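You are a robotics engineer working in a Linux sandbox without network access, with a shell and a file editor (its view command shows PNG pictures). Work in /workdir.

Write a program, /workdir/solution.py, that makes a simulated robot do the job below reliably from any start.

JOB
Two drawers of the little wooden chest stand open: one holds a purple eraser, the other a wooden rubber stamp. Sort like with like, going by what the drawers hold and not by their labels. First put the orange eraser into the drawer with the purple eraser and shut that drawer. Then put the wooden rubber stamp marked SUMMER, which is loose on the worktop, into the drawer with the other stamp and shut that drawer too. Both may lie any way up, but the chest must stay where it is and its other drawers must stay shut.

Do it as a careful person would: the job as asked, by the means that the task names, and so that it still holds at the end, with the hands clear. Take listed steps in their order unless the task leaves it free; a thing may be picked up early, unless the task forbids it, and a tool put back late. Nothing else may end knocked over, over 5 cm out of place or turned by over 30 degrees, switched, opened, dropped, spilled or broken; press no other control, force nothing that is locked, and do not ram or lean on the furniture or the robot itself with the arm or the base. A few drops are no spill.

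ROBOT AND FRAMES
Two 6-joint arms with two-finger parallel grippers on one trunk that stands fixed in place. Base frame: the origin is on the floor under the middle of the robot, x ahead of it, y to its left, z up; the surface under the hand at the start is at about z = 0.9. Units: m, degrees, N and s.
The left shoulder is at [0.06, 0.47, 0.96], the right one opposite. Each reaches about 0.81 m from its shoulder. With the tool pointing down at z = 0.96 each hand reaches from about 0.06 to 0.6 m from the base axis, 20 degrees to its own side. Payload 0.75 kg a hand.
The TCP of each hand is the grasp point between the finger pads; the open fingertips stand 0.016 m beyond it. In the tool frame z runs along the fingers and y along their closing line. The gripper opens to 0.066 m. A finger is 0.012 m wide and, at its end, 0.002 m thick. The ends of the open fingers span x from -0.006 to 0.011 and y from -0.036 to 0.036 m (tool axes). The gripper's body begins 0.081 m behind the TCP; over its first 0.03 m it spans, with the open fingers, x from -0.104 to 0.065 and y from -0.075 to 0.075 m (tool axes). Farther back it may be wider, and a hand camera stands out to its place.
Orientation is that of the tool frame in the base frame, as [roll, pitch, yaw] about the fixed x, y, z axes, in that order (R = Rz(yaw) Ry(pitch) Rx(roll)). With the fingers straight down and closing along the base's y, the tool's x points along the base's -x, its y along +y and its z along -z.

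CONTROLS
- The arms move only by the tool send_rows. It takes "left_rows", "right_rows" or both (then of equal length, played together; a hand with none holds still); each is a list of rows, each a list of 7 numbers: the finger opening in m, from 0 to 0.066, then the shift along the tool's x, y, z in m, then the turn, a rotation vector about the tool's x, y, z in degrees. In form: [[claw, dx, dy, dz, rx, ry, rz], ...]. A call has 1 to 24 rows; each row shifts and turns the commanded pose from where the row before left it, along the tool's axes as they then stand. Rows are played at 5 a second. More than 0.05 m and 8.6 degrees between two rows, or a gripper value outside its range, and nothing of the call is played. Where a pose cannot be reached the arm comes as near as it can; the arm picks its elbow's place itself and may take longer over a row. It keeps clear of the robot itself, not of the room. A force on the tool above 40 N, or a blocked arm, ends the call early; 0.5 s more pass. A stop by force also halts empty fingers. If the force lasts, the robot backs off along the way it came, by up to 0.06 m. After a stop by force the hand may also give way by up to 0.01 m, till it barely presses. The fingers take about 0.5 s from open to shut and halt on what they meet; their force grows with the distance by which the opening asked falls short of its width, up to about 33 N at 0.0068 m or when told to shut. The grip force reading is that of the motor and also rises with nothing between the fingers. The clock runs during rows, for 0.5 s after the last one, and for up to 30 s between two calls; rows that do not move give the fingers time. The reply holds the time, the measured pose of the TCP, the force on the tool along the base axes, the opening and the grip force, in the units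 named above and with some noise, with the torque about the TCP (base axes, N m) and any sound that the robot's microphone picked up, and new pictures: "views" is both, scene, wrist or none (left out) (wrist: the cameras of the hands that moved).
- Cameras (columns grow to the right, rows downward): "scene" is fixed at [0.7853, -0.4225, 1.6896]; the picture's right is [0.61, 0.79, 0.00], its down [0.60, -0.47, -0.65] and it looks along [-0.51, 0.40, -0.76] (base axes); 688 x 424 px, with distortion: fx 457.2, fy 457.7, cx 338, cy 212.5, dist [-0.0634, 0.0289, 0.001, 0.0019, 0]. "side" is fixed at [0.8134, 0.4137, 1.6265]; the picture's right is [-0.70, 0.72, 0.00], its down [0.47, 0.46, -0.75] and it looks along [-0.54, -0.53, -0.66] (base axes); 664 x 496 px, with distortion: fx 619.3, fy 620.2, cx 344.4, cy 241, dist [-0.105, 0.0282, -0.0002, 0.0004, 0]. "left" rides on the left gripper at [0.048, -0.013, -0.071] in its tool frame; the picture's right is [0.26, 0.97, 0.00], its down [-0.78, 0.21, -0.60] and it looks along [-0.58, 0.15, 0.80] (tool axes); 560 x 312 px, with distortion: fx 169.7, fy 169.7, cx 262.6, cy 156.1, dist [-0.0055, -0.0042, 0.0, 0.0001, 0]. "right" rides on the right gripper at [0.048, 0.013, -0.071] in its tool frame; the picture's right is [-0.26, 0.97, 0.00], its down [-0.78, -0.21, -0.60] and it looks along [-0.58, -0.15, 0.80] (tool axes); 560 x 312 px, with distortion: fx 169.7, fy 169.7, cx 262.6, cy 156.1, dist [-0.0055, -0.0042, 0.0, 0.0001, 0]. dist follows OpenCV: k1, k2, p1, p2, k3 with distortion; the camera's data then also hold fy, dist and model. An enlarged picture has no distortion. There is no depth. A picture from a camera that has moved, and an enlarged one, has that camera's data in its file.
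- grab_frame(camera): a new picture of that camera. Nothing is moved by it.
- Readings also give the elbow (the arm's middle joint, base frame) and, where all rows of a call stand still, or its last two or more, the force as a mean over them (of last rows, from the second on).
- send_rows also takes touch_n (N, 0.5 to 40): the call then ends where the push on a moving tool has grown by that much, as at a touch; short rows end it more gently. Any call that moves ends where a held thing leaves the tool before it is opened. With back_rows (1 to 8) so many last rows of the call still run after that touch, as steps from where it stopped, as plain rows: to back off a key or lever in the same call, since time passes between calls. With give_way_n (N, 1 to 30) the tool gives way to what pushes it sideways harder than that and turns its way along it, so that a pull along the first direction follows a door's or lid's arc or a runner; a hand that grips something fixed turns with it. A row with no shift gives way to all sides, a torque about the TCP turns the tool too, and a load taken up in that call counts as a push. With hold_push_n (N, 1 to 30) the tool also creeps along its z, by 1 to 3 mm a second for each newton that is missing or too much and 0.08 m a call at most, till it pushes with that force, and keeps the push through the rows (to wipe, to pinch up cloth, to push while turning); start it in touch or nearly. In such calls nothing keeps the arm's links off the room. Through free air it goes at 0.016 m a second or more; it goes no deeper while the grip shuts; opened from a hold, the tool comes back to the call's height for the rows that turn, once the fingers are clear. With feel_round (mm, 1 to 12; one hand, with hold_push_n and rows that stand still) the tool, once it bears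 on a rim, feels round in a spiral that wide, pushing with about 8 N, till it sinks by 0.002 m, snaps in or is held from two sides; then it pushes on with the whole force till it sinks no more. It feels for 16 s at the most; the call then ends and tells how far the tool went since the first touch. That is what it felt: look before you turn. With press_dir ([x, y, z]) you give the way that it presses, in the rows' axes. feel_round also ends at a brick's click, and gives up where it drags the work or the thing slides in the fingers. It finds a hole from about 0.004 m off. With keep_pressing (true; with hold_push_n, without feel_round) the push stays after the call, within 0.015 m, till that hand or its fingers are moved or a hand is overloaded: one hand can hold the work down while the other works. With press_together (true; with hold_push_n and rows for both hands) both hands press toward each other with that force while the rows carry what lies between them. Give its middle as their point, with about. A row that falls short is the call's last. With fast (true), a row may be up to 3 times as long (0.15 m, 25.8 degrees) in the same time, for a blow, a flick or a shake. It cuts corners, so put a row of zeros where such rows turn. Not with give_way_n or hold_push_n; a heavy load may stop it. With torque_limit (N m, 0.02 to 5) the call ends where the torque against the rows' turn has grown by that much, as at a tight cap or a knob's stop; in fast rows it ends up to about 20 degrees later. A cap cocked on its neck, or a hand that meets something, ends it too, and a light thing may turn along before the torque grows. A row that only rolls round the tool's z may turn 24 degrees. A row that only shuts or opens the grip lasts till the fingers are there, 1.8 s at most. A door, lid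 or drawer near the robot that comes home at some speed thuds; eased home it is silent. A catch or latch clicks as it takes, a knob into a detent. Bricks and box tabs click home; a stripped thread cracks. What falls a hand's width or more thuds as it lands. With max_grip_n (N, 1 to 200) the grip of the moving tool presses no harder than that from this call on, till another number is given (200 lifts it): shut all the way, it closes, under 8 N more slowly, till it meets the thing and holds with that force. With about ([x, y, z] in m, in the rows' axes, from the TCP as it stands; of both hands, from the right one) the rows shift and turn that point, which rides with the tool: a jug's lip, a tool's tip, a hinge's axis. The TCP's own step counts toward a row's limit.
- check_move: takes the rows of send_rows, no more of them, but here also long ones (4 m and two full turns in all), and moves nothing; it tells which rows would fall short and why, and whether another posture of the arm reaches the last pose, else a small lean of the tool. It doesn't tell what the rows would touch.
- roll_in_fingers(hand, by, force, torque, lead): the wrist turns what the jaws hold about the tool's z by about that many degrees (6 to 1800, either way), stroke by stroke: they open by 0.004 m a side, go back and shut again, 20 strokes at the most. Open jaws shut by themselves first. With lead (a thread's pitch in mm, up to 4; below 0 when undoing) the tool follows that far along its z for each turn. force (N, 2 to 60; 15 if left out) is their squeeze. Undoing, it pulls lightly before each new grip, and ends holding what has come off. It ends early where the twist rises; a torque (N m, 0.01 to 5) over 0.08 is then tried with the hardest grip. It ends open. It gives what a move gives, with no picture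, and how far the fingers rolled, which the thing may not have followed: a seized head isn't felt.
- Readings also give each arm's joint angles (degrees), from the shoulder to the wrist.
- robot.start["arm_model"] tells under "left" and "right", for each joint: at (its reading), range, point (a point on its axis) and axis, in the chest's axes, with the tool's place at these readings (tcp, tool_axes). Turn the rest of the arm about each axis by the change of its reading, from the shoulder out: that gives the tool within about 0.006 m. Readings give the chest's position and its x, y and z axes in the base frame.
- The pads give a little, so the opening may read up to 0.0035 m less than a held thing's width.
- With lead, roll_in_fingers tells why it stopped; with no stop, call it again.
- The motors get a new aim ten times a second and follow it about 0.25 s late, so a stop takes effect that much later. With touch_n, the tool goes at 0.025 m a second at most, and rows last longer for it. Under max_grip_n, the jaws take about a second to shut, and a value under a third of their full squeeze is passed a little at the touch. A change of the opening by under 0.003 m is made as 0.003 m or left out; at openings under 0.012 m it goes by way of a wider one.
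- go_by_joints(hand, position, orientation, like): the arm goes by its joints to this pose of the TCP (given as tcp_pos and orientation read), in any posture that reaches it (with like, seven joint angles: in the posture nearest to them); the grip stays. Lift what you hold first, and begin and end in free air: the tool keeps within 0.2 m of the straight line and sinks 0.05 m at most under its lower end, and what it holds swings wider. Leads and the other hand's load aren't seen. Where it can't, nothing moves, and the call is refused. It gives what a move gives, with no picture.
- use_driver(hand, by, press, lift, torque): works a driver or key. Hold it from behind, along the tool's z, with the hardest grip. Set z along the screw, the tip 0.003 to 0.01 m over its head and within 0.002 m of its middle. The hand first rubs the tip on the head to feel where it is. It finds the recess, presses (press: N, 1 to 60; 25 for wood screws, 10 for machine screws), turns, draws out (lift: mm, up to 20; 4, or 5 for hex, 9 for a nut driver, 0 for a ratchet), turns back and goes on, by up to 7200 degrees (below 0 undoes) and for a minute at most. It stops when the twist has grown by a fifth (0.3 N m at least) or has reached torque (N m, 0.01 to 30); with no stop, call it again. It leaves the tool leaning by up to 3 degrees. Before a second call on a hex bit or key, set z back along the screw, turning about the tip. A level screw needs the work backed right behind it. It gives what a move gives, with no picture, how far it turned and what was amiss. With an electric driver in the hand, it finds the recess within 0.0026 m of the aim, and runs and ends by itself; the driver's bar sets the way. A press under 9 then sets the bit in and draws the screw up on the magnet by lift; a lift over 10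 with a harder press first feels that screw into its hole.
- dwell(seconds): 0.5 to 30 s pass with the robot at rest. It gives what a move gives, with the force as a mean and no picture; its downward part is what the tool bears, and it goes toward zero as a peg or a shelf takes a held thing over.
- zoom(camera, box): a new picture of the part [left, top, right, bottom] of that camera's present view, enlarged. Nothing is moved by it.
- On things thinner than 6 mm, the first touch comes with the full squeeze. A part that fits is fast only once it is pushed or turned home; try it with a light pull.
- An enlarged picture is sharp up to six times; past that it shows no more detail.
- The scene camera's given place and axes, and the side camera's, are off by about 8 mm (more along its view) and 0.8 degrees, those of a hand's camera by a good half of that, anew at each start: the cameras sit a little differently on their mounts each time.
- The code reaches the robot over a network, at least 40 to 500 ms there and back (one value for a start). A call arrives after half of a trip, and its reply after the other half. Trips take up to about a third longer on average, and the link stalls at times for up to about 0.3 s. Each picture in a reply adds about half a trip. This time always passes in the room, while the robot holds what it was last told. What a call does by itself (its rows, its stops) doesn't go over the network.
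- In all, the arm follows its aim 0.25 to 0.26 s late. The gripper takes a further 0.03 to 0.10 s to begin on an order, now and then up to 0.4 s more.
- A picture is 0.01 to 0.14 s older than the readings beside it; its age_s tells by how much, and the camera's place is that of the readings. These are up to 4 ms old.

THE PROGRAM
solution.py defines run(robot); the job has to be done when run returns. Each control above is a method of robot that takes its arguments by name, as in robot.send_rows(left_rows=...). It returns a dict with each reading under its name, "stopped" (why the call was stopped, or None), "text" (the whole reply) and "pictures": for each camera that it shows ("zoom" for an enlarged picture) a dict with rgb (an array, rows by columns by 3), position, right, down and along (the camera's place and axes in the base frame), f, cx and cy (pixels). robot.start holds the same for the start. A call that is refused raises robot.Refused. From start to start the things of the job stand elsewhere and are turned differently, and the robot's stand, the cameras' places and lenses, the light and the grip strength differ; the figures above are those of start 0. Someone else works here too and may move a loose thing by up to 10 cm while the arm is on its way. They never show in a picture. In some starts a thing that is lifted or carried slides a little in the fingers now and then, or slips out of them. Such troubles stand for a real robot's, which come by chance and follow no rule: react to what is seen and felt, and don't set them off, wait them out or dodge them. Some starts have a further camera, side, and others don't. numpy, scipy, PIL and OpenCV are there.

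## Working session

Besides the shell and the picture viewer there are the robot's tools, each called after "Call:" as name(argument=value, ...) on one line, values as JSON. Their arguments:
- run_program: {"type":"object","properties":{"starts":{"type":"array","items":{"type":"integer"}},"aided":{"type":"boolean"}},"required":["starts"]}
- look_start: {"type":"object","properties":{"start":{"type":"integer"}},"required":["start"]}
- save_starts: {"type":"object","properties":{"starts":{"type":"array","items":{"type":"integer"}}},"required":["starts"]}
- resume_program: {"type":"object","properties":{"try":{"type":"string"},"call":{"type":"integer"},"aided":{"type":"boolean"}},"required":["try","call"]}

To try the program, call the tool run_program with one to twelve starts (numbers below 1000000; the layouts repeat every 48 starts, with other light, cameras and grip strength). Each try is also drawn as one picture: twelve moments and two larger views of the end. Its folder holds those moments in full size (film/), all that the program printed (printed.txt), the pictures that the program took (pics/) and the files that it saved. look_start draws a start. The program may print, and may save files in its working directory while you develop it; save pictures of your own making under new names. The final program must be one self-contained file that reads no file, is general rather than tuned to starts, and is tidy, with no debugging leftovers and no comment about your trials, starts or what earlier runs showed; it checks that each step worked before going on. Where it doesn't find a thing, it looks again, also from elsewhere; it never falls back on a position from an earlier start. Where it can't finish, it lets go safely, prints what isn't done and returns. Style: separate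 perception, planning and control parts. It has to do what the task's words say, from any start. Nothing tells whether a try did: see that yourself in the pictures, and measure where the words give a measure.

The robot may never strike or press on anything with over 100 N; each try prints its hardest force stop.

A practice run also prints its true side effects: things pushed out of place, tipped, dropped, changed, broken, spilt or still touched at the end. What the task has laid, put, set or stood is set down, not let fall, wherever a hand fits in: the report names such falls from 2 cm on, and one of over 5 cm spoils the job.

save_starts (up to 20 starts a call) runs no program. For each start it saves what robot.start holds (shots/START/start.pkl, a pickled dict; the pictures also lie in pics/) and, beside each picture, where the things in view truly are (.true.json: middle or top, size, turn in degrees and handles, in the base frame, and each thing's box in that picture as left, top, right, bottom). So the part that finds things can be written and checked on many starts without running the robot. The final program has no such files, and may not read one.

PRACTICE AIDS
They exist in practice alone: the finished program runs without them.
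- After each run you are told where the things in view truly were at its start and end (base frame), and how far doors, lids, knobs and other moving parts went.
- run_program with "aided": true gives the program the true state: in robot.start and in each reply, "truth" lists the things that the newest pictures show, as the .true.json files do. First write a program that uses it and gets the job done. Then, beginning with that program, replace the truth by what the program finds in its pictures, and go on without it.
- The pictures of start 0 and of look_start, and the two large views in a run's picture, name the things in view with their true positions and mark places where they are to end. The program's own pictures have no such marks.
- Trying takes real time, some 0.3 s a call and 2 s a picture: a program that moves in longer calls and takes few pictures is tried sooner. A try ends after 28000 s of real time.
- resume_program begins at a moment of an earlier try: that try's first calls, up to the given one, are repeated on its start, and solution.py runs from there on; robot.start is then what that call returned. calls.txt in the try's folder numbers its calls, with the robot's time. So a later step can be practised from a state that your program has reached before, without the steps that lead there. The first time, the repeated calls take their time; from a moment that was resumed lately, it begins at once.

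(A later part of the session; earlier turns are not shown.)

Call:
run_program(starts=[0], aided=true)

```text
start 0: the program ran to its end; ended at 479 s after 357 calls; force stops 0; side effects: none; picture: runs/010_start0/film.png
truly, at the start (base frame, m): eraser middle [0.448, -0.297, 0.906], turned -9.0 degrees; inside of the tags drawer top [0.521, -0.029, 0.958], turned -90.0 degrees; tags drawer middle [0.518, -0.029, 0.97], slid to 0.075 (shut 0.0, open 0.075); summer stamp middle [0.321, 0.223, 0.913], turned 38.0 degrees; inside of the gems drawer top [0.521, 0.05, 0.958], turned -90.0 degrees; gems drawer middle [0.518, 0.05, 0.97], slid to 0.075 (shut 0.0, open 0.075); school stamp middle [0.54, 0.05, 0.971], turned -90.0 degrees; eraser middle [0.54, -0.028, 0.964], turned -90.0 degrees; buttons drawer middle [0.593, 0.129, 0.97], slid to 0.0 (shut 0.0, open 0.075); trim chest middle [0.6, 0.05, 0.952], turned -90.0 degrees; studs drawer middle [0.593, 0.129, 0.92], slid to 0.0 (shut 0.0, open 0.075); foam square middle [0.558, 0.306, 0.901], turned -90.0 degrees
truly, at the end (base frame, m): eraser middle [0.336, 0.028, 0.906], turned 95.0 degrees; inside of the tags drawer top [0.521, -0.029, 0.958], turned -90.0 degrees; tags drawer middle [0.518, -0.029, 0.97], slid to 0.075 (shut 0.0, open 0.075); summer stamp middle [0.321, 0.223, 0.913], turned 38.0 degrees; inside of the gems drawer top [0.521, 0.05, 0.958], turned -90.0 degrees; gems drawer middle [0.518, 0.05, 0.97], slid to 0.075 (shut 0.0, open 0.075); foam square middle [0.533, 0.406, 0.901], turned -90.0 degrees; foam square middle [0.533, 0.393, 0.901], turned -90.0 degrees; foam square middle [0.533, 0.381, 0.901], turned -90.0 degrees; foam square middle [0.533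, 0.368, 0.901], turned -90.0 degrees; foam square middle [0.545, 0.406, 0.901], turned -90.0 degrees; foam square middle [0.545, 0.393, 0.901], turned -90.0 degrees; foam square middle [0.545, 0.381, 0.901], turned -90.0 degrees; foam square middle [0.545, 0.368, 0.901], turned -90.0 degrees; foam square middle [0.558, 0.406, 0.901], turned -90.0 degrees; foam square middle [0.558, 0.393, 0.901], turned -90.0 degrees
truly, parts that move: tags drawer slides from 0 (shut) to 75 (open) mm: 75 at the start, 75 to 75 on the way, 75 at the end; gems drawer slides from 0 (shut) to 75 (open) mm: 75 at the start, 75 to 75 on the way, 75 at the end; buttons drawer slides from 0 (shut) to 75 (open) mm: 0 at the start, 0 to 0 on the way, 0 at the end; studs drawer slides from 0 (shut) to 75 (open) mm: 0 at the start, 0 to 0 on the way, 0 at the end; top middle drawer unit drawer slides from 0 (shut) to 475 (open) mm: 0 at the start, 0 to 0 on the way, 0 at the end; spares drawer slides from 0 (shut) to 75 (open) mm: 0 at the start, 0 to 0 on the way, 0 at the end; top right drawer unit drawer slides from 0 (shut) to 475 (open) mm: 0 at the start, 0 to 0 on the way, 0 at the end; second right drawer unit drawer slides from 0 (shut) to 475 (open) mm: 0 at the start, 0 to 0 on the way, 0 at the end
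 0. 0.] 0.0 -> None
  [312] register left f151 sh 0.71 n 340 su 0.5 k1 corr [0.6 0.3 0.5] 0.1 -> True
  [314] fit_thing left f152 sh 0.86 n 60 su 1.9 k4 corr [ 0.1 -0.6  1.8] 0.3 -> [334.2  22.6 905.6] rpy[ 0.3 -0.  95.2]
  plan_stowing 1.8 [-27.9  22.1]
  plan_stowing 4.1 [-13.5  15.7]
[314] plan_pick -> right  [-13.5  15.7] None
[314] pick orange eraser right  [-13.5  15.7]
  [317] fit_thing right f153 sh 0.67 n 111 su 1.6 k1 corr [0. 0. 0.] 0.0 -> None
Trying again: the orange eraser isn't where it was.
[318] locate orange eraser
  [319] register right f154 sh 0.82 n 86 su 0.4 k1 corr [0.3 0.2 0.1] 0.5 -> True
  [321] fit_thing right f155 sh 0.69 n 114 su 2.6 k4 corr [0. 0. 0.] 0.0 -> None
  [324] register scene f156 sh 0.91 n 423 su 0.0 k1 corr [-0. -0.  0.] 0.0 -> True
  [326] fit_thing scene f157 sh 0.82 n 144 su 1.4 k4 corr [0. 0. 0.] 0.0 -> None
  [327] fit_thing scene f158 sh 0.00 n 0 su inf k4 corr [0. 0. 0.] 0.0 -> None
  [328] fit_thing scene f159 sh 0.00 n 0 su inf k4 corr [0. 0. 0.] 0.0 -> None
  [330] register side f160 sh 0.95 n 371 su 0.0 k1 corr [-0. -0.  0.] 0.0 -> True
  [332] fit_thing side f161 sh 0.19 n 30 su 2.6 k4 corr [0. 0. 0.] 0.0 -> None
  [333] fit_thing side f162 sh 0.00 n 0 su inf k4 corr [0. 0. 0.] 0.0 -> None
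  [334] fit_thing side f163 sh 0.00 n 0 su inf k4 corr [0. 0. 0.] 0.0 -> None
  [335] fit_thing side f164 sh 0.26 n 40 su 3.6 k4 corr [0. 0. 0.] 0.0 -> None
  [337] register left f165 sh 0.77 n 361 su 0.1 k1 corr [ 0.6  0.2 -1. ] 0.2 -> True
  [342] register right f166 sh 0.70 n 343 su 0.2 k1 corr [-0.9  0.2  0. ] 0.5 -> True
  [344] fit_thing right f167 sh 0.00 n 0 su inf k4 corr [0. 0. 0.] 0.0 -> None
  [345] fit_thing right f168 sh 0.31 n 4 su 1.0 k4 corr [0. 0. 0.] 0.0 -> None
  [350] register left f169 sh 0.70 n 347 su 0.1 k1 corr [-0.8  0.3 -0.5] 0.2 -> True
  [352] fit_thing left f170 sh 0.84 n 77 su 1.4 k4 corr [-0.3 -0.  -1.4] 0.2 -> [332.6  30.8 906.5] rpy[ 0.1  0.  95.4]
  plan_stowing 1.9 [-25.9  20.5]
  plan_stowing 4.1 [-12.9  15.4]
[352] plan_pick -> right  [-12.9  15.4] None
[352] pick orange eraser right  [-12.9  15.4]
  [355] fit_thing right f171 sh 0.76 n 126 su 0.5 k1 corr [0. 0. 0.] 0.0 -> None
Trying again: the orange eraser isn't where it was.
Giving up, as the orange eraser isn't where it was. Not done: put the orange eraser with the purple eraser; shut the purple eraser's drawer; put the SUMMER stamp with the other stamp; shut the other stamp's drawer.
cpu 104 calls 357
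```

```bash
cd /workdir && ls && wc -l parts/*.py dev/*.py && cat parts/10_geometry.py parts/20_models.py
```

```text
__pycache__
dev
parts
pics
runs
shots
solution.py
start0
   157 parts/10_geometry.py
   210 parts/20_models.py
    51 parts/25_kinematics.py
   239 parts/30_fit.py
   107 parts/35_cameras.py
   204 parts/40_search.py
   279 parts/50_planning.py
   100 parts/60_control.py
   414 parts/70_job.py
    86 dev/base.py
    19 dev/calf.py
    44 dev/calib.py
    34 dev/calo.py
    23 dev/colstat.py
    44 dev/dims.py
    45 dev/feas.py
    15 dev/load.py
    13 dev/mont.py
    24 dev/rect.py
    13 dev/summ.py
    13 dev/t1.py
    19 dev/t2.py
    25 dev/t3.py
    78 dev/wrap.py
    23 dev/x_ctl.py
  2279 total
"""Sorts the eraser and the stamp into the chest's open drawers and shuts them.

Parts: geometry, models, perception, planning, control, the job.
Lengths are in m and poses are 4x4 matrices. Angles are in radians, except for those given to turn().
"""
import cv2
import numpy as np
from scipy.linalg import block_diag
from scipy.spatial.transform import Rotation

MM = 1e-3
DEG = np.pi / 180
HANDS = ("left", "right")
TABLE_Z = 0.9
UP = np.array([0.0, 0.0, 1.0])


class Setback(Exception):
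    """A step didn't work this time, and may be tried again."""


class Failure(Exception):
    """A step could not be done."""


# =============================================================================
# Geometry
# =============================================================================

def unit(v):
    v = np.asarray(v, float)
    return v / np.maximum(np.linalg.norm(v, axis=-1, keepdims=True), 1e-12)


def exp_rotation(vector):
    vector = np.asarray(vector, float)
    return Rotation.from_rotvec(vector.reshape(-1, 3)).as_matrix().reshape(vector.shape + (3,))


def log_rotation(matrix):
    return Rotation.from_matrix(matrix).as_rotvec()


def pose(position=(0, 0, 0), rotation=np.eye(3)):
    """The pose, or stack of poses, with this position and rotation."""
    position, rotation = np.asarray(position, float), np.asarray(rotation, float)
    result = np.zeros(np.broadcast_shapes(position.shape[:-1], rotation.shape[:-2]) + (4, 4))
    result[..., :3, :3], result[..., :3, 3], result[..., 3, 3] = rotation, position, 1
    return result


def turn(axis, degrees):
    """The pose, or stack of poses, that turns about the axis "x", "y" or "z"."""
    angle = np.asarray(degrees, float)[..., None] * DEG
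    return pose(rotation=exp_rotation(angle * np.eye(3)["xyz".index(axis)]))


def shift(x=0.0, y=0.0, z=0.0):
    return pose(np.stack(np.broadcast_arrays(x, y, z), -1))


def inverse(frame):
    return np.linalg.inv(frame)


def carry(frame, points):
    """Points given in a frame (or in each of a stack of frames), in the frame's parent."""
    return np.asarray(points) @ np.swapaxes(frame[..., :3, :3], -1, -2) + frame[..., None, :3, 3]


def heading(frame):
    """The direction of the frame's x axis seen from above, in degrees."""
    return np.arctan2(frame[..., 1, 0], frame[..., 0, 0]) / DEG


def gap(a, b):
    """The distance and the angle between two poses."""
    return np.linalg.norm(a[:3, 3] - b[:3, 3]), np.linalg.norm(log_rotation(a[:3, :3].T @ b[:3, :3]))


def blend(a, b, share):
    """The pose that lies this share of the way from a to b."""
    rotation = a[:3, :3] @ exp_rotation(share * log_rotation(a[:3, :3].T @ b[:3, :3]))
    return pose(a[:3, 3] + share * (b[:3, 3] - a[:3, 3]), rotation)


def twist_between(a, b):
    """The twist (rotation vector, shift of the origin) that takes the pose a to a pose b near it."""
    rotation = log_rotation(b[:3, :3] @ a[:3, :3].T)
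    return np.r_[rotation, b[:3, 3] - a[:3, 3] + np.cross(a[:3, 3], rotation)]


def twisted(frame, twist):
    """The pose that a small twist takes this one to."""
    position = frame[:3, 3] + twist[3:] + np.cross(twist[:3], frame[:3, 3])
    return pose(position, exp_rotation(twist[:3]) @ frame[:3, :3])


def twist_map(frame):
    """The matrix that gives twists in a frame as twists in its parent."""
    rotation = frame[:3, :3]
    return np.block([[rotation, np.zeros((3, 3))], [np.cross(frame[:3, 3], rotation.T).T, rotation]])


def freedom(frame, turns, shifts):
    """Ways in which something may be off, as twists: the spreads about a frame's axes (degrees) and along them (mm)."""
    return twist_map(frame) * np.r_[np.multiply(turns, DEG), np.multiply(shifts, MM)]


def ramp(values, zero, one):
    return np.clip((values - zero) / (one - zero), 0, 1)


def shrunk(box, margin):
    """A box [low corner, high corner], or a stack of boxes, less a margin on every side."""
    return np.asarray(box) + np.array([[1], [-1]]) * margin


def box_corners(box):
    return np.stack(np.meshgrid(*np.transpose(box), indexing="ij"), -1).reshape(-1, 3)


def box_frame_points(box, step):
    """Points along the twelve edges of a box."""
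    low, high = np.asarray(box, float)
    axes = [np.linspace(a, b, int((b - a) / step) + 2) for a, b in zip(low, high)]
    grid = np.stack(np.meshgrid(*axes), -1).reshape(-1, 3)
    return grid[((grid == low) | (grid == high)).sum(1) >= 2]


def box_grid(box, counts):
    """Points spread through a box."""
    axes = [np.linspace(a, b, count) for a, b, count in zip(*box, counts)]
    return np.stack(np.meshgrid(*axes), -1).reshape(-1, 3)


def ray_depth(origin, rays, boxes):
    """How many of its lengths each ray goes before it enters one of the boxes."""
    if not len(boxes):
        return np.full(len(rays), np.inf)
    rays = np.where(np.abs(rays) < 1e-12, 1e-12, rays)
    crossings = (np.asarray(boxes)[None] - origin) / rays[:, None, None]
    enter, leave = crossings.min(2).max(-1), crossings.max(2).min(-1)
    return np.where((enter < leave) & (leave > 0), enter, np.inf).min(1)


def box_distance(points, boxes):
    """The distance of each point from the nearest box, below zero inside one."""
    points = np.asarray(points, np.float32)
    nearest = np.full(points.shape[:-1], np.inf, np.float32)
    for low, high in np.asarray(boxes, np.float32):
        x, y, z = (np.abs(points[..., k] - (low[k] + high[k]) / 2) - (high[k] - low[k]) / 2 for k in range(3))
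        outside = np.sqrt(np.maximum(x, 0) ** 2 + np.maximum(y, 0) ** 2 + np.maximum(z, 0) ** 2)
        nearest = np.minimum(nearest, outside + np.minimum(np.maximum(np.maximum(x, y), z), 0))
    return nearest


# =============================================================================
# Models: the shapes of the chest, the things and the hand
# =============================================================================

class Shape:
    """Solid boxes and the straight edges that show on them.

    An edge is (start, end, lit) or (start, end, lit, radius). lit points from the edge into the
    brighter face, and is zero where that isn't known. A rounded edge is given by its axis, with lit
    pointing into the body; it shows only in the outline.
    """

    def __init__(self, boxes, edges, step):
        self.boxes = np.array(boxes, float).reshape(-1, 2, 3)
        rows = []
        for start, end, lit, *radius in edges:
            span = np.subtract(end, start)
            count = max(2, int(np.linalg.norm(span) / step))
            rows += [[*(start + span * (k + 0.5) / count), *unit(span), *unit(lit), sum(radius)] for k in range(count)]
        self.points, self.tangents, self.lit, self.radii = np.split(np.array(rows), [3, 6, 9], axis=1)

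    def seen_from(self, eye):
        """The edge points that show from this place, with their tangents and lit sides."""
        outward = unit(np.cross(self.tangents, self.points - eye))
        outward *= -np.sign((outward * self.lit).sum(1, keepdims=True))
        points = self.points + self.radii * outward
        lit = np.where(self.radii > 0, -outward, self.lit)
        keep = ray_depth(eye, points - eye, shrunk(self.boxes, 0.2 * MM)) > 1
        keep &= (lit * self.lit).sum(1) >= 0.7 * (self.radii[:, 0] > 0)
        return points[keep], self.tangents[keep], lit[keep]


def rounded_edges(box, radius):
    """The twelve edges of a box with rounded edges."""
    core = shrunk(box, radius)
    corners = box_corners(core)
    return [(a, b, np.sign(core.mean(0) - a) * (a == b), radius)
            for i, a in enumerate(corners) for b in corners[:i] if (a == b).sum() == 2]


def box_edges(box):
    """The twelve edges of a box whose top is its brightest face."""
    (x0, y0, z0), (x1, y1, z1) = box
    ring = [(x0, y0), (x1, y0), (x1, y1), (x0, y1)]
    edges = []
    for a, b in zip(ring, ring[1:] + ring[:1]):
        inward = unit([a[1] - b[1], b[0] - a[0], 0])
        edges += [((*a, z1), (*b, z1), inward), ((*a, z0), (*b, z0), UP), ((*a, z0), (*a, z1), (0, 0, 0))]
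    return edges


class Chest:
    """The chest. Its frame lies mid-front at its foot, with x into it and z up."""

    BODY = np.array([[0, -120, 0], [110, 120, 104]]) * MM
    COLUMNS = np.array([-78.67, 0.0, 78.67]) * MM      # the drawers' middles along y
    HALF, WALL, TRAVEL, LENGTH = 36 * MM, 3 * MM, 75 * MM, 102 * MM
    BOTTOM, FLOOR, RIM, CEILING = 55 * MM, 58 * MM, 98 * MM, 100 * MM
    ROW_PITCH, KNOB_Z, KNOB_RADIUS, KNOB_LENGTH = 50 * MM, 70 * MM, 7 * MM, 16 * MM

    def __init__(self, frame, out):
        self.frame = frame
        self.out = list(out)                           # how far each top drawer stands out

    def with_out(self, column, out):
        return Chest(self.frame, self.out[:column] + [out] + self.out[column + 1:])

    def corners(self, margin=0.0, column=None):
        """The corners of the whole chest, or of a top drawer when open, in the base frame."""
        box = np.array([(-self.TRAVEL, *self.BODY[0, 1:]), self.BODY[1]])
        if column is not None:
            box = self.with_out(column, self.TRAVEL).drawer_box(column)
        return carry(self.frame, box_corners(shrunk(box, -margin)))

    def drawer_box(self, column):
        """The part of a top drawer that stands out."""
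        y = self.COLUMNS[column]
        return np.array([(-self.out[column], y - self.HALF, self.BOTTOM), (0, y + self.HALF, self.RIM)])

    def drawer_boards(self, column):
        y, front = self.COLUMNS[column], -self.out[column]
        back, inner = front + self.LENGTH, self.HALF - self.WALL
        return [((front, y - self.HALF, self.BOTTOM), (front + self.WALL, y + self.HALF, self.RIM)),
                ((front, y - self.HALF, self.BOTTOM), (back, y - inner, self.RIM)),
                ((front, y + inner, self.BOTTOM), (back, y + self.HALF, self.RIM)),
                ((front, y - self.HALF, self.BOTTOM), (back, y + self.HALF, self.FLOOR))]

    def knob_box(self, column, top_row=True):
        y, r = self.COLUMNS[column], self.KNOB_RADIUS
        front, z = (-self.out[column], self.KNOB_Z) if top_row else (0, self.KNOB_Z - self.ROW_PITCH)
        return (front - self.KNOB_LENGTH, y - r, z - r), (front, y + r, z + r)

    def drawer_edges(self, column):
        y, front = self.COLUMNS[column], -self.out[column]
        if self.out[column] < 4 * MM:
            return self.front_edges(y, front, 0)
        w, i, behind, rim, low = self.HALF, self.HALF - self.WALL, front + self.WALL, self.RIM, self.BOTTOM
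        edges = [((front, y - w, rim), (front, y + w, rim), (1, 0, 0)),
                 ((behind, y - i, rim), (behind, y + i, rim), (-1, 0, 0)),
                 ((front, y - w, low), (front, y + w, low), UP)]
        for s in (-1, 1):
            edges += [((front, y + s * w, rim), (0, y + s * w, rim), (0, -s, 0)),
                      ((behind, y + s * i, rim), (0, y + s * i, rim), (0, s, 0)),
                      ((front, y + s * w, low), (0, y + s * w, low), UP),
                      ((front, y + s * w, low), (front, y + s * w, rim), (0, 0, 0))]
        return edges

    def front_edges(self, y, x, drop):
        w, low, top = self.HALF, self.BOTTOM - drop, self.RIM - drop
        return [((x, y - w, top), (x, y + w, top), -UP), ((x, y - w, low), (x, y + w, low), UP),
                ((x, y - w, low), (x, y - w, top), (0, 1, 0)), ((x, y + w, low), (x, y + w, top), (0, -1, 0))]

    def face_edges(self, column):
        """The edges on a top drawer's front, which show how far it stands out."""
        y, front = self.COLUMNS[column], -self.out[column]
        return [(start, end, (0, 0, 0)) for start, end, _ in self.front_edges(y, front, 0)]

    def solids(self):
        boxes = [self.BODY]
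        for column in range(3):
            boxes += [self.knob_box(column), self.knob_box(column, top_row=False)]
            if self.out[column] > 1 * MM:
                boxes += self.drawer_boards(column)
        return boxes

    def shape(self):
        edges = box_edges(self.BODY)
        for column, y in enumerate(self.COLUMNS):
            edges += self.drawer_edges(column) + self.front_edges(y, 0, self.ROW_PITCH)
        return Shape(self.solids(), edges, 5 * MM)


class Thing:
    """A small block. Its frame lies in its middle, with x along its length."""

    ROUNDING = 2 * MM

    def __init__(self, name, half, shape, rolls, coloured, colour):
        self.name, self.half, self.shape = name, np.array(half) * MM, shape
        self.rests = [turn("x", roll) for roll in rolls]               # the ways in which it can lie
        self.coloured, self.colour = np.array(coloured) * MM, colour   # the part that it is known by
        self.corners = box_corners([-self.half, self.half])

    def upright(self, frame):
        """The turn about its length that brings its z nearest to up, and its half sizes in that frame."""
        rolls = turn("x", np.arange(4) * 90)
        roll = rolls[np.argmax((frame @ rolls)[:, 2, 2])]
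        return roll, np.abs(self.half @ roll[:3, :3])


def eraser_shape():
    sleeve = np.array([[-29.8, -11.1, -6], [8.3, 11.1, 6]]) * MM
    rubber = np.array([[-31, -11, -5.9], [31, 11, 5.9]]) * MM
    bare = np.array([[7, -11, -5.9], [31, 11, 5.9]]) * MM
    edges = [(start, end, (0, 0, 0)) for start, end, _ in box_edges(sleeve)]
    edges += [edge for edge in rounded_edges(bare, 2 * MM) if max(edge[0][0], edge[1][0]) > 20 * MM]
    edges += [edge for edge in rounded_edges(rubber, 2 * MM) if max(edge[0][0], edge[1][0]) < 0]
    return Shape([sleeve, shrunk(rubber, 0.6 * MM)], edges, 1.7 * MM)


def stamp_shape():
    wood = np.array([[-27, -14, -8.8], [27, 14, 13]]) * MM
    rubber = np.array([[-25, -12, -13], [25, 12, -8.8]]) * MM
    label = np.array([[-22.75, -9.9, 0], [22.75, 9.9, 13]]) * MM
    return Shape([shrunk(wood, 0.75 * MM), rubber], rounded_edges(wood, 2.5 * MM) + box_edges(label)[::3], 1.7 * MM)


SLEEVE, BLOCK = [[-29, -10, -5], [8, 10, 5]], [[-26, -13, -8], [26, 13, 12]]
ORANGE_ERASER = Thing("orange eraser", (31, 11, 6), eraser_shape(), (0, 90), SLEEVE, "orange")
PURPLE_ERASER = Thing("purple eraser", (31, 11, 6), eraser_shape(), (0,), SLEEVE, "purple")
LOOSE_STAMP = Thing("SUMMER stamp", (27, 14, 13), stamp_shape(), (0, 90, 180), BLOCK, "wood")
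OTHER_STAMP = Thing("other stamp", (27, 14, 13), stamp_shape(), (0,), BLOCK, "wood")


class Gripper:
    """The hand's shape in the tool frame."""

    OPEN, TIP = 0.066, np.array([3.3, 0, 16]) * MM
    BODY = np.array([[[-35, -76, -112], [28, 76, -81]], [[-104, -25, -145], [-60, 25, -95]],
                     [[-121, -25, -145], [-104, 25, -112]], [[33, -26, -92], [65, 26, -65]],
                     [[-30, -30, -215], [30, 30, -112]]]) * MM

    @staticmethod
    def section(opening, side, back):
        """The corners of a finger's cross-section this many mm from its tip: inner then outer, for low then high x."""
        x = (-1.6 - 0.362 * min(back, 70), 8.2 + 0.196 * back if back < 56 else 31)
        y = (0.099 * back, 1.7 + min(0.449 * back, 28))
        return np.array([(a * MM, side * (opening / 2 + b * MM), Gripper.TIP[2] - back * MM) for a in x for b in y])

    @staticmethod
    def hulls(opening):
        return [np.concatenate([Gripper.section(opening, side, back) for back in part])
                for side in (-1, 1) for part in ((0, 55), (55, 62, 85))]

    @staticmethod
    def finger_points(opening):
        backs = [*range(0, 48, 4), 50, 56, 64, 74, 86]
        return np.concatenate([Gripper.section(opening, side, back) for side in (-1, 1) for back in backs])

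    @staticmethod
    def outline(opening):
        """The fingers' edges as the hand's own camera sees them against something bright."""
        edges = []
        for side in (-1, 1):
            tip, near, far = (Gripper.section(opening, side, back) for back in (0, 40, 50))
            edges += [(tip[3], near[3], (0, side, 0)), (tip[0], far[0], (-1, 0, 0)),
                      (tip[0], tip[2], (0, -side, 0)), (tip[2], tip[3], (1, 0, 0))]
        return Shape([], edges, 1 * MM)
```

```bash
cd /workdir && cat parts/25_kinematics.py parts/30_fit.py parts/35_cameras.py
```

```text
class Kinematics:
    """An arm. Its joints: heading, the upper arm's rise, the elbow's bend, and the wrist's roll, pitch and roll."""

    LOW = np.array([-170, 14, 13, -130, 14, -170]) * DEG
    HIGH = np.array([170, 170, 160, 130, 124, 170]) * DEG
    AXES = "zyyxyx"
    SIGNS = np.array([1, -1, 1, 1, 1, 1])

    def __init__(self, start, hand):
        model = start["arm_model"][hand]
        points = np.r_[model["point"], [model["tcp"]]] @ np.array(start["chest axes"]) + start["chest position"]
        self.shoulder = points[1]
        self.upper, self.fore, self.hand = np.linalg.norm(points[[3, 5, 7]] - points[[1, 3, 5]], axis=1)
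        self.end = shift(self.hand) @ turn("y", 90)
        self.error = np.zeros(9)                       # to be added to the joints' readings and the shoulder's place

    def links(self, joints):
        """The frame of each joint, once it has turned."""
        frame, frames, joints = pose(self.shoulder + self.error[6:]), [], joints + self.error[:6]
        for k, length in enumerate((0, 0, self.upper, self.fore, 0, 0)):
            frame = frame @ shift(length) @ turn(self.AXES[k], self.SIGNS[k] * joints[..., k] / DEG)
            frames.append(frame)
        return frames

    def forward(self, joints):
        return self.links(joints)[-1] @ self.end

    def twists(self, joints):
        """The twist of the tool for each part of the error, as columns."""
        frames = self.links(joints)
        axes = np.array([sign * f[:3, "xyz".index(axis)] for f, axis, sign in zip(frames, self.AXES, self.SIGNS)])
        return np.c_[np.r_[axes.T, np.cross([f[:3, 3] for f in frames], axes).T], np.eye(6)[:, 3:]]

    def inverse(self, tool):
        """The joints for a pose or a stack of poses. Out of reach, the elbow's bend is below zero."""
        wrist = tool @ inverse(self.end)
        x, y, z = np.moveaxis(wrist[..., :3, 3] - self.shoulder - self.error[6:], -1, 0)
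        cosine = (x * x + y * y + z * z - self.upper ** 2 - self.fore ** 2) / (2 * self.upper * self.fore)
        bend = np.arccos(np.clip(cosine, -1, 1))
        azimuth = np.arctan2(y, x)
        rise = np.arctan2(z, np.hypot(x, y)) + np.arctan2(self.fore * np.sin(bend), self.upper + self.fore * np.cos(bend))
        m = turn("y", (rise - bend) / DEG) @ turn("z", -azimuth / DEG) @ wrist
        joints = [azimuth, rise, bend - np.maximum(cosine - 1, 0), np.arctan2(m[..., 1, 0], -m[..., 2, 0]),
                  np.arccos(np.clip(m[..., 0, 0], -1, 1)), np.arctan2(m[..., 0, 1], m[..., 0, 2])]
        return np.stack(joints, -1) - self.error[:6]

    def room(self, joints):
        """How far the joints are from their nearest limit, in degrees; below zero past it."""
        return np.minimum(joints - self.LOW, self.HIGH - joints).min(-1) / DEG


# =============================================================================
# Perception: fitting a shape's edges to a picture
# =============================================================================

class View:
    """An undistorted picture and the pose that its camera is believed to have."""

    BINS = 24                                          # directions of an edge, from dark to bright

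    def __init__(self, picture, frame=None):
        self.rgb = np.asarray(picture["rgb"], np.float32)
        self.f, self.centre = picture["f"], np.array([picture["cx"], picture["cy"]]) - 0.5
        self.size = np.array(self.rgb.shape[1::-1])
        self.frame = camera_frame(picture) if frame is None else frame
        self.blocked = np.zeros(self.rgb.shape[:2], np.uint8)
        light = 16 * np.sqrt(self.rgb.mean(2))
        warmth = np.clip(128 + 1.2 * (self.rgb[..., 0] - self.rgb[..., 2]) - 100, 0, 255)
        self.channels = cv2.GaussianBlur(np.dstack([light, warmth]), (0, 0), 0.7)
        self._lines = None

    def pixels(self, points):
        """Where points given in the camera's frame show."""
        return self.centre + self.f * points[..., :2] / np.maximum(points[..., 2:], 1e-3)

    def project(self, points):
        return self.pixels(carry(inverse(self.frame), points))

    def rays(self, pixels):
        """The lines of sight through pixels, in the camera's frame."""
        flat = (np.asarray(pixels, float) - self.centre) / self.f
        return np.concatenate([flat, np.ones_like(flat[..., :1])], -1)

    def on_level(self, pixels, z):
        """Where the lines of sight through pixels meet the height z."""
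        rays = self.rays(pixels) @ self.frame[:3, :3].T
        return self.frame[:3, 3] + rays * (z - self.frame[2, 3]) / np.minimum(rays[..., 2:], -1e-6)

    def index(self, pixels):
        whole = np.clip(np.rint(pixels), 0, self.size - 1).astype(int)
        return whole[..., 1], whole[..., 0]

    def free(self, pixels, border=3):
        inside = np.all((pixels >= border) & (pixels < self.size - border), -1)
        return inside & (self.blocked[self.index(pixels)] == 0)

    def outline(self, points):
        """The convex outline of points given in the camera's frame."""
        pixels = np.clip(self.pixels(np.c_[points[:, :2], np.maximum(points[:, 2], 5 * MM)]), -2e4, 2e4)
        return cv2.convexHull(np.rint(pixels).astype(np.int32))

    def block(self, points, margin):
        """Leaves out what lies behind the hull of these points (camera's frame), and a margin round it."""
        hull = self.outline(points)
        cv2.fillConvexPoly(self.blocked, hull, 1)
        cv2.polylines(self.blocked, [hull], True, 1, max(1, int(2 * margin * self.f)))

    def behind(self, frame, boxes):
        """A test of points in the camera's frame: whether these boxes, given in a frame, hide them."""
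        local = inverse(frame) @ self.frame
        return lambda points: ray_depth(local[:3, 3], carry(local, points) - local[:3, 3], boxes) < 1

    def likeness(self, colour):
        """How much each pixel looks like "wood", "orange" or "purple", from 0 to 1."""
        red, green, blue = np.moveaxis(cv2.GaussianBlur(self.rgb, (0, 0), 0.6), 2, 0)
        warmth, hue = (red - blue) / (red + blue + 10), (green - blue) / np.maximum(red - blue, 1)
        if colour == "wood":
            return (ramp(warmth, 0.04, 0.1) * ramp(warmth, 0.55, 0.42) * ramp(red, 60, 100)
                    * ramp(hue, 0.25, 0.4) * ramp(hue, 1.3, 1.1))
        if colour == "orange":
            return ramp(warmth, 0.26, 0.4) * ramp(red, 70, 110) * ramp(hue, 0.1, 0.2) * ramp(hue, 0.68, 0.55)
        return (ramp((blue - green) / (blue + green + 10), 0.06, 0.16) * ramp(blue, 15, 30)
                * ramp((red - green) / (red + green + 10), 0, 0.08) * ramp(warmth, 0.3, 0.2))

    def lines(self):
        """The straight edges, as (normal, offset); and by direction and pixel the nearest one and its distance."""
        if self._lines is None:
            detector = cv2.createLineSegmentDetector()
            found = [detector.detect(np.clip(c, 0, 255).astype(np.uint8))[0] for c in np.moveaxis(self.channels, 2, 0)]
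            ends = np.concatenate([np.zeros((0, 2, 2))] + [s.reshape(-1, 2, 2) for s in found if s is not None])
            ends = ends[np.linalg.norm(ends[:, 1] - ends[:, 0], axis=1) > 9]
            along = unit(ends[:, 1] - ends[:, 0])
            normals = np.c_[along[:, 1], -along[:, 0]]
            angles = np.arctan2(normals[:, 1], normals[:, 0])
            nearest = np.zeros((self.BINS,) + self.blocked.shape, np.int16)
            distance = np.full(nearest.shape, 1e3, np.float32)
            for k in range(self.BINS):
                drawn = np.zeros(self.blocked.shape, np.int32)
                for i in np.flatnonzero(np.cos(angles - 2 * np.pi * k / self.BINS) > np.cos(15 * DEG)):
                    cv2.line(drawn, *(tuple(int(round(v)) for v in end) for end in ends[i]), int(i) + 1)
                drawn[self.blocked > 0] = 0
                if drawn.any():
                    distance[k], labels = cv2.distanceTransformWithLabels(
                        (drawn == 0).astype(np.uint8), cv2.DIST_L2, 5, labelType=cv2.DIST_LABEL_PIXEL)
                    nearest[k] = drawn[drawn > 0][labels - 1]
            lines = np.r_[[[1.0, 0, 0]], np.c_[normals, (normals * ends[:, 0]).sum(1)]]
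            self._lines = lines, nearest, distance
        return self._lines


def camera_frame(picture):
    axes = np.column_stack([picture["right"], picture["down"], picture["along"]])
    return pose(picture["position"], Rotation.from_matrix(axes).as_matrix())


class Fit:
    """A shape's pose in a camera's frame, and how well the picture bears it out."""

    def __init__(self, frame, share=0.0, count=0, spread=None, surprise=np.inf):
        self.frame = frame
        self.share, self.count = share, count          # of the edge points in view, those that were found
        self.spread = np.eye(6) if spread is None else spread
        self.surprise = surprise                       # how far it lies from the guess, in spreads

    def doubt(self, point):
        """The largest spread of a point given in the camera's frame."""
        lever = np.c_[np.cross(np.eye(3), point).T, np.eye(3)]
        return np.sqrt(np.linalg.eigvalsh(lever @ self.spread @ lever.T)[-1])


class Fitter:
    """Finds a shape's pose in the camera's frame near a guess, within the given freedom.

    hidden tells which points something else hides. On a dark ground, the shape is the bright side of its outline.
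    """

    def __init__(self, view, shape, guess, ways, hidden=None, dark_ground=True):
        self.view, self.shape, self.guess, self.hidden, self.dark_ground = view, shape, guess, hidden, dark_ground
        self.pivot = guess[:3, 3]
        ways = np.r_[ways[:3], ways[3:] + np.cross(ways[:3].T, self.pivot).T]
        self.ways = np.linalg.cholesky(ways @ ways.T + 1e-12 * np.eye(6))

    def frames(self, x):
        twist = x @ self.ways.T
        return pose(self.pivot + twist[..., 3:], exp_rotation(twist[..., :3]) @ self.guess[:3, :3])

    def samples(self, frame):
        """The edge points in view, their normals in the picture (toward the bright side), and if that side is known."""
        view, shape = self.view, self.shape
        eye = inverse(frame)[:3, 3]
        points, tangents, lit = shape.seen_from(eye)
        seen = carry(frame, points)
        pixels = view.pixels(seen)
        keep = (seen[:, 2] > 0.02) & view.free(pixels)
        if self.hidden is not None:
            keep &= ~self.hidden(seen)
        points, pixels = points[keep], pixels[keep]
        along = unit(view.pixels(carry(frame, points + MM * tangents[keep])) - pixels)
        normals = np.c_[-along[:, 1], along[:, 0]]
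        side = ((view.pixels(carry(frame, points + MM * lit[keep])) - pixels) * normals).sum(1)
        known = np.abs(side) > 1e-3
        solid = [np.isfinite(ray_depth(eye, view.rays(pixels + s * normals) @ frame[:3, :3], shape.boxes))
                 for s in (1.5, -1.5)]
        rim = solid[0] != solid[1]
        side = np.where(rim, np.where(solid[0], 1, -1), np.where(side < 0, -1, 1))
        return points, normals * side[:, None], np.where(rim, self.dark_ground, known)

    def step(self, x, seen, normals, errors, weights):
        """One Gauss-Newton step for each start x; also gives the information matrix."""
        flat = np.concatenate([normals, -(normals * seen[..., :2]).sum(-1, keepdims=True) / seen[..., 2:]], -1)
        by_point = self.view.f * flat / seen[..., 2:]
        lever = seen - self.frames(x)[..., None, :3, 3]
        slope = np.concatenate([np.cross(lever, by_point), by_point], -1) @ self.ways
        weighted = np.swapaxes(slope * weights[..., None], -1, -2)
        information = weighted @ slope + np.eye(6)
        return x - np.linalg.solve(information, weighted @ errors[..., None] + x[..., None])[..., 0], information

    def search(self, starts, keep=4):
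        """Pulls many random starts onto the picture's straight edges; gives the best distinct results."""
        view = self.view
        points, normals, known = self.samples(self.guess)
        if len(points) < 8:
            return []
        rng = np.random.default_rng(0)
        chosen = rng.permutation(len(points))[:160]
        points, normals, known = points[chosen], normals[chosen], known[chosen]
        bins = np.rint(np.arctan2(normals[:, 1], normals[:, 0]) / (2 * np.pi) * view.BINS).astype(int) % view.BINS
        other = np.where(known, bins, (bins + view.BINS // 2) % view.BINS)
        lines, nearest, distance = view.lines()
        x = rng.normal(size=(starts, 6)) * np.linspace(0, 1.5, starts)[:, None]
        for reach in (12, 9, 7, 5, 4, 3, 2.5, 2, 1.5, 1.5):
            seen = carry(self.frames(x), points)
            seen[..., 2] = np.maximum(seen[..., 2], 0.01)
            pixels = view.pixels(seen)
            row, column = view.index(pixels)
            best = np.where(distance[bins, row, column] <= distance[other, row, column], bins, other)
            line = lines[nearest[best, row, column]]
            errors = (line[..., :2] * pixels).sum(-1) - line[..., 2]
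            misses = np.maximum(np.abs(errors), distance[best, row, column] - 1)
            weights = view.free(pixels) / (1 + (misses / reach) ** 2) ** 2
            x = self.step(x, seen, line[..., :2], errors, weights / reach ** 2 * 2)[0]
        results = []
        for k in np.argsort(0.002 * (x ** 2).sum(1) - weights.mean(1)):
            if all(np.abs(pixels[k] - pixels[j]).mean() > 1.0 for j in results):
                results.append(k)
                if len(results) == keep:
                    break
        return x[results]

    def edges_near(self, pixels, normals, known, reach):
        """For each point, how far along its normal the picture's edge lies, and whether there is one."""
        offsets = np.arange(-reach - 1, reach + 1.01, 0.5)
        along = np.c_[-normals[:, 1], normals[:, 0]]
        profile = 0
        for aside in (-2, -1, 0, 1, 2):
            at = ((pixels + aside * along)[:, None] + offsets[:, None] * normals[:, None]).astype(np.float32)
            profile = profile + cv2.remap(self.view.channels, at[..., 0], at[..., 1], cv2.INTER_LINEAR) / 5
        rise = profile[:, 2:] - profile[:, :-2]
        rise = np.where(known[:, None, None], rise, np.abs(rise)).max(-1)
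        before, middle, after = rise[:, :-2], rise[:, 1:-1], rise[:, 2:]
        peaks = np.where((middle >= before) & (middle > after), middle, 0)
        k = (peaks / (1 + (offsets[2:-2] / reach) ** 2)).argmax(1)
        a, b, c = (np.take_along_axis(v, k[:, None], 1)[:, 0] for v in (before, middle, after))
        strong = np.take_along_axis(peaks, k[:, None], 1)[:, 0] > 3.0
        return offsets[2:-2][k] + 0.25 * (a - c) / np.minimum(a - 2 * b + c, -1e-6) * strong, strong

    def refine(self, x, reaches=(3, 2.5, 2, 2)):
        """Fits the edges to a fraction of a pixel, starting from x."""
        for reach in reaches:
            frame = self.frames(x)
            points, normals, known = self.samples(frame)
            if len(points) < 8:
                return Fit(frame)
            pixels = self.view.pixels(carry(frame, points))
            offsets, strong = self.edges_near(pixels, normals, known, reach)
            goals = (pixels * normals).sum(1) + offsets
            for _ in range(3):
                seen = carry(self.frames(x), points)
                errors = (self.view.pixels(seen) * normals).sum(1) - goals
                weights = strong / (1 + (errors / (0.4 * reach)) ** 2) ** 2
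                x, information = self.step(x, seen, normals, errors, weights)
        frame = self.frames(x)
        ways = np.r_[self.ways[:3], self.ways[3:] - np.cross(self.ways[:3].T, frame[:3, 3]).T]
        return Fit(frame, weights.mean(), weights.sum(), ways @ np.linalg.inv(information) @ ways.T, np.linalg.norm(x))

    def best(self, starts=200):
        fits = [self.refine(x) for x in [np.zeros(6), *self.search(starts)]]
        return max(fits, key=lambda fit: fit.share - 0.002 * fit.surprise ** 2)


# =============================================================================
# Perception: cameras that learn where they truly are
# =============================================================================

class Camera:
    """A camera with a believed pose (frame), the covariance of its error (spread) and that error's twists."""

    def __init__(self, robot, name):
        self.robot, self.name, self.lens = robot, name, robot.start["pictures"][name]

    def zoom(self, box):
        return self.robot.zoom(camera=self.name, box=[int(round(v)) for v in box])["pictures"]["zoom"]

    def look(self, points=None):
        """A new picture: the whole view, or the part that shows these points."""
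        size = np.array(self.lens["rgb"].shape[1::-1])
        centre = half = size / 2
        if points is not None:
            seen = carry(inverse(self.frame), points)
            pixels = [self.lens["cx"], self.lens["cy"]] + self.lens["f"] * seen[:, :2] / np.maximum(seen[:, 2:], 0.02)
            low, high = np.clip([pixels.min(0), pixels.max(0)], 0, size)
            half = size / 2 * np.clip(((high - low) / size).max(), 1 / 6, 1)
            centre = np.clip((low + high) / 2, half, size - half)
        return View(self.zoom([*(centre - half), *(centre + half)]), self.frame)

    def fitter(self, view, shape, frame, loose, **options):
        """A fitter for a shape near this pose, which may be off in the loose ways (see freedom)."""
        ways = np.c_[self.twists() @ np.linalg.cholesky(self.spread), freedom(pose(frame[:3, 3]), *loose)]
        into_view = inverse(self.frame)
        return Fitter(view, shape, into_view @ frame, twist_map(into_view) @ ways, **options)

    def learn(self, view, fit, frame, loose):
        """Shares out what a fit shows between the camera's error and the shape's pose; gives that pose."""
        count = len(self.spread)
        prior, total = block_diag(self.spread, np.eye(6)), np.zeros(count + 6)
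        for _ in range(4):
            slope = np.c_[-self.twists(), freedom(pose(frame[:3, 3]), *loose)]
            gain = prior @ slope.T @ np.linalg.inv(slope @ prior @ slope.T)
            change = gain @ (twist_between(frame, self.frame @ fit.frame) + slope @ total) - total
            self.adjust(change[:count])
            frame, total = twisted(frame, slope[:, count:] @ change[count:]), total + change
        left = gain @ twist_map(self.frame)
        self.spread = (prior - gain @ slope @ prior + left @ fit.spread @ left.T)[:count, :count] + self.DRIFT
        view.frame = self.frame
        return frame


class FixedCamera(Camera):
    DRIFT = np.diag([0.05 * DEG] * 3 + [0.5 * MM] * 3) ** 2

    def __init__(self, robot, name):
        super().__init__(robot, name)
        self.frame = camera_frame(self.lens)
        self.spread = np.diag([0.8 * DEG] * 3 + [8 * MM, 8 * MM, 14 * MM]) ** 2

    def twists(self):
        return twist_map(self.frame)

    def adjust(self, change):
        self.frame = twisted(self.frame, self.twists() @ change)


class HandCamera(Camera):
    """Its error is that of the arm's readings, which changes with the posture."""

    DRIFT = np.diag([0.15 * DEG] * 6 + [0.4 * MM] * 3) ** 2
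    FLEX = np.diag([0.6, 1, 1.2, 1.2, 1.5, 1.5, 0, 0, 0]) ** 2 * DEG ** 2      # for each radian of travel

    def __init__(self, robot, arm):
        super().__init__(robot, arm.hand)
        self.arm, self.last_joints = arm, arm.joints
        self.mount = inverse(arm.tool) @ camera_frame(self.lens)
        self.spread = np.diag([1.2 * DEG] + [2.2 * DEG] * 5 + [6 * MM, 6 * MM, 2 * MM]) ** 2

    @property
    def frame(self):
        return self.arm.tool @ self.mount

    def twists(self):
        return self.arm.kinematics.twists(self.arm.joints)

    def adjust(self, change):
        self.arm.kinematics.error += change

    def look(self, points=None):
        self.spread = self.spread + self.FLEX * min(np.linalg.norm(self.arm.joints - self.last_joints), 1.5) ** 2
        self.last_joints = self.arm.joints
        view = super().look(points)
        for hull in Gripper.hulls(self.arm.width):
            view.block(carry(inverse(self.mount), hull), 0.012)
        return view

    def find_mount(self):
        """Finds its place on the hand from the outline of the open fingers; tells whether that worked."""
        width, height = self.lens["rgb"].shape[1::-1]
        left, top = self.lens["cx"] - width / 4, self.lens["cy"] - height * 0.28
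        picture = self.zoom([left, top, left + width / 2, top + height / 2])
        light = picture["rgb"].mean(2, keepdims=True)
        stencil = np.clip(100 + 10 * (light - 0.42 * np.percentile(light, 70)), 30, 200).repeat(3, 2)
        shape, ways = Gripper.outline(self.arm.width), freedom(np.eye(4), [0.7] * 3, [7] * 3)
        rough = Fitter(View(dict(picture, rgb=stencil)), shape, inverse(self.mount), ways).best(400)
        fit = Fitter(View(picture), shape, rough.frame, ways).refine(np.zeros(6))
        if fit.share > 0.7:
            self.mount = inverse(fit.frame)
        return fit.share > 0.7
```

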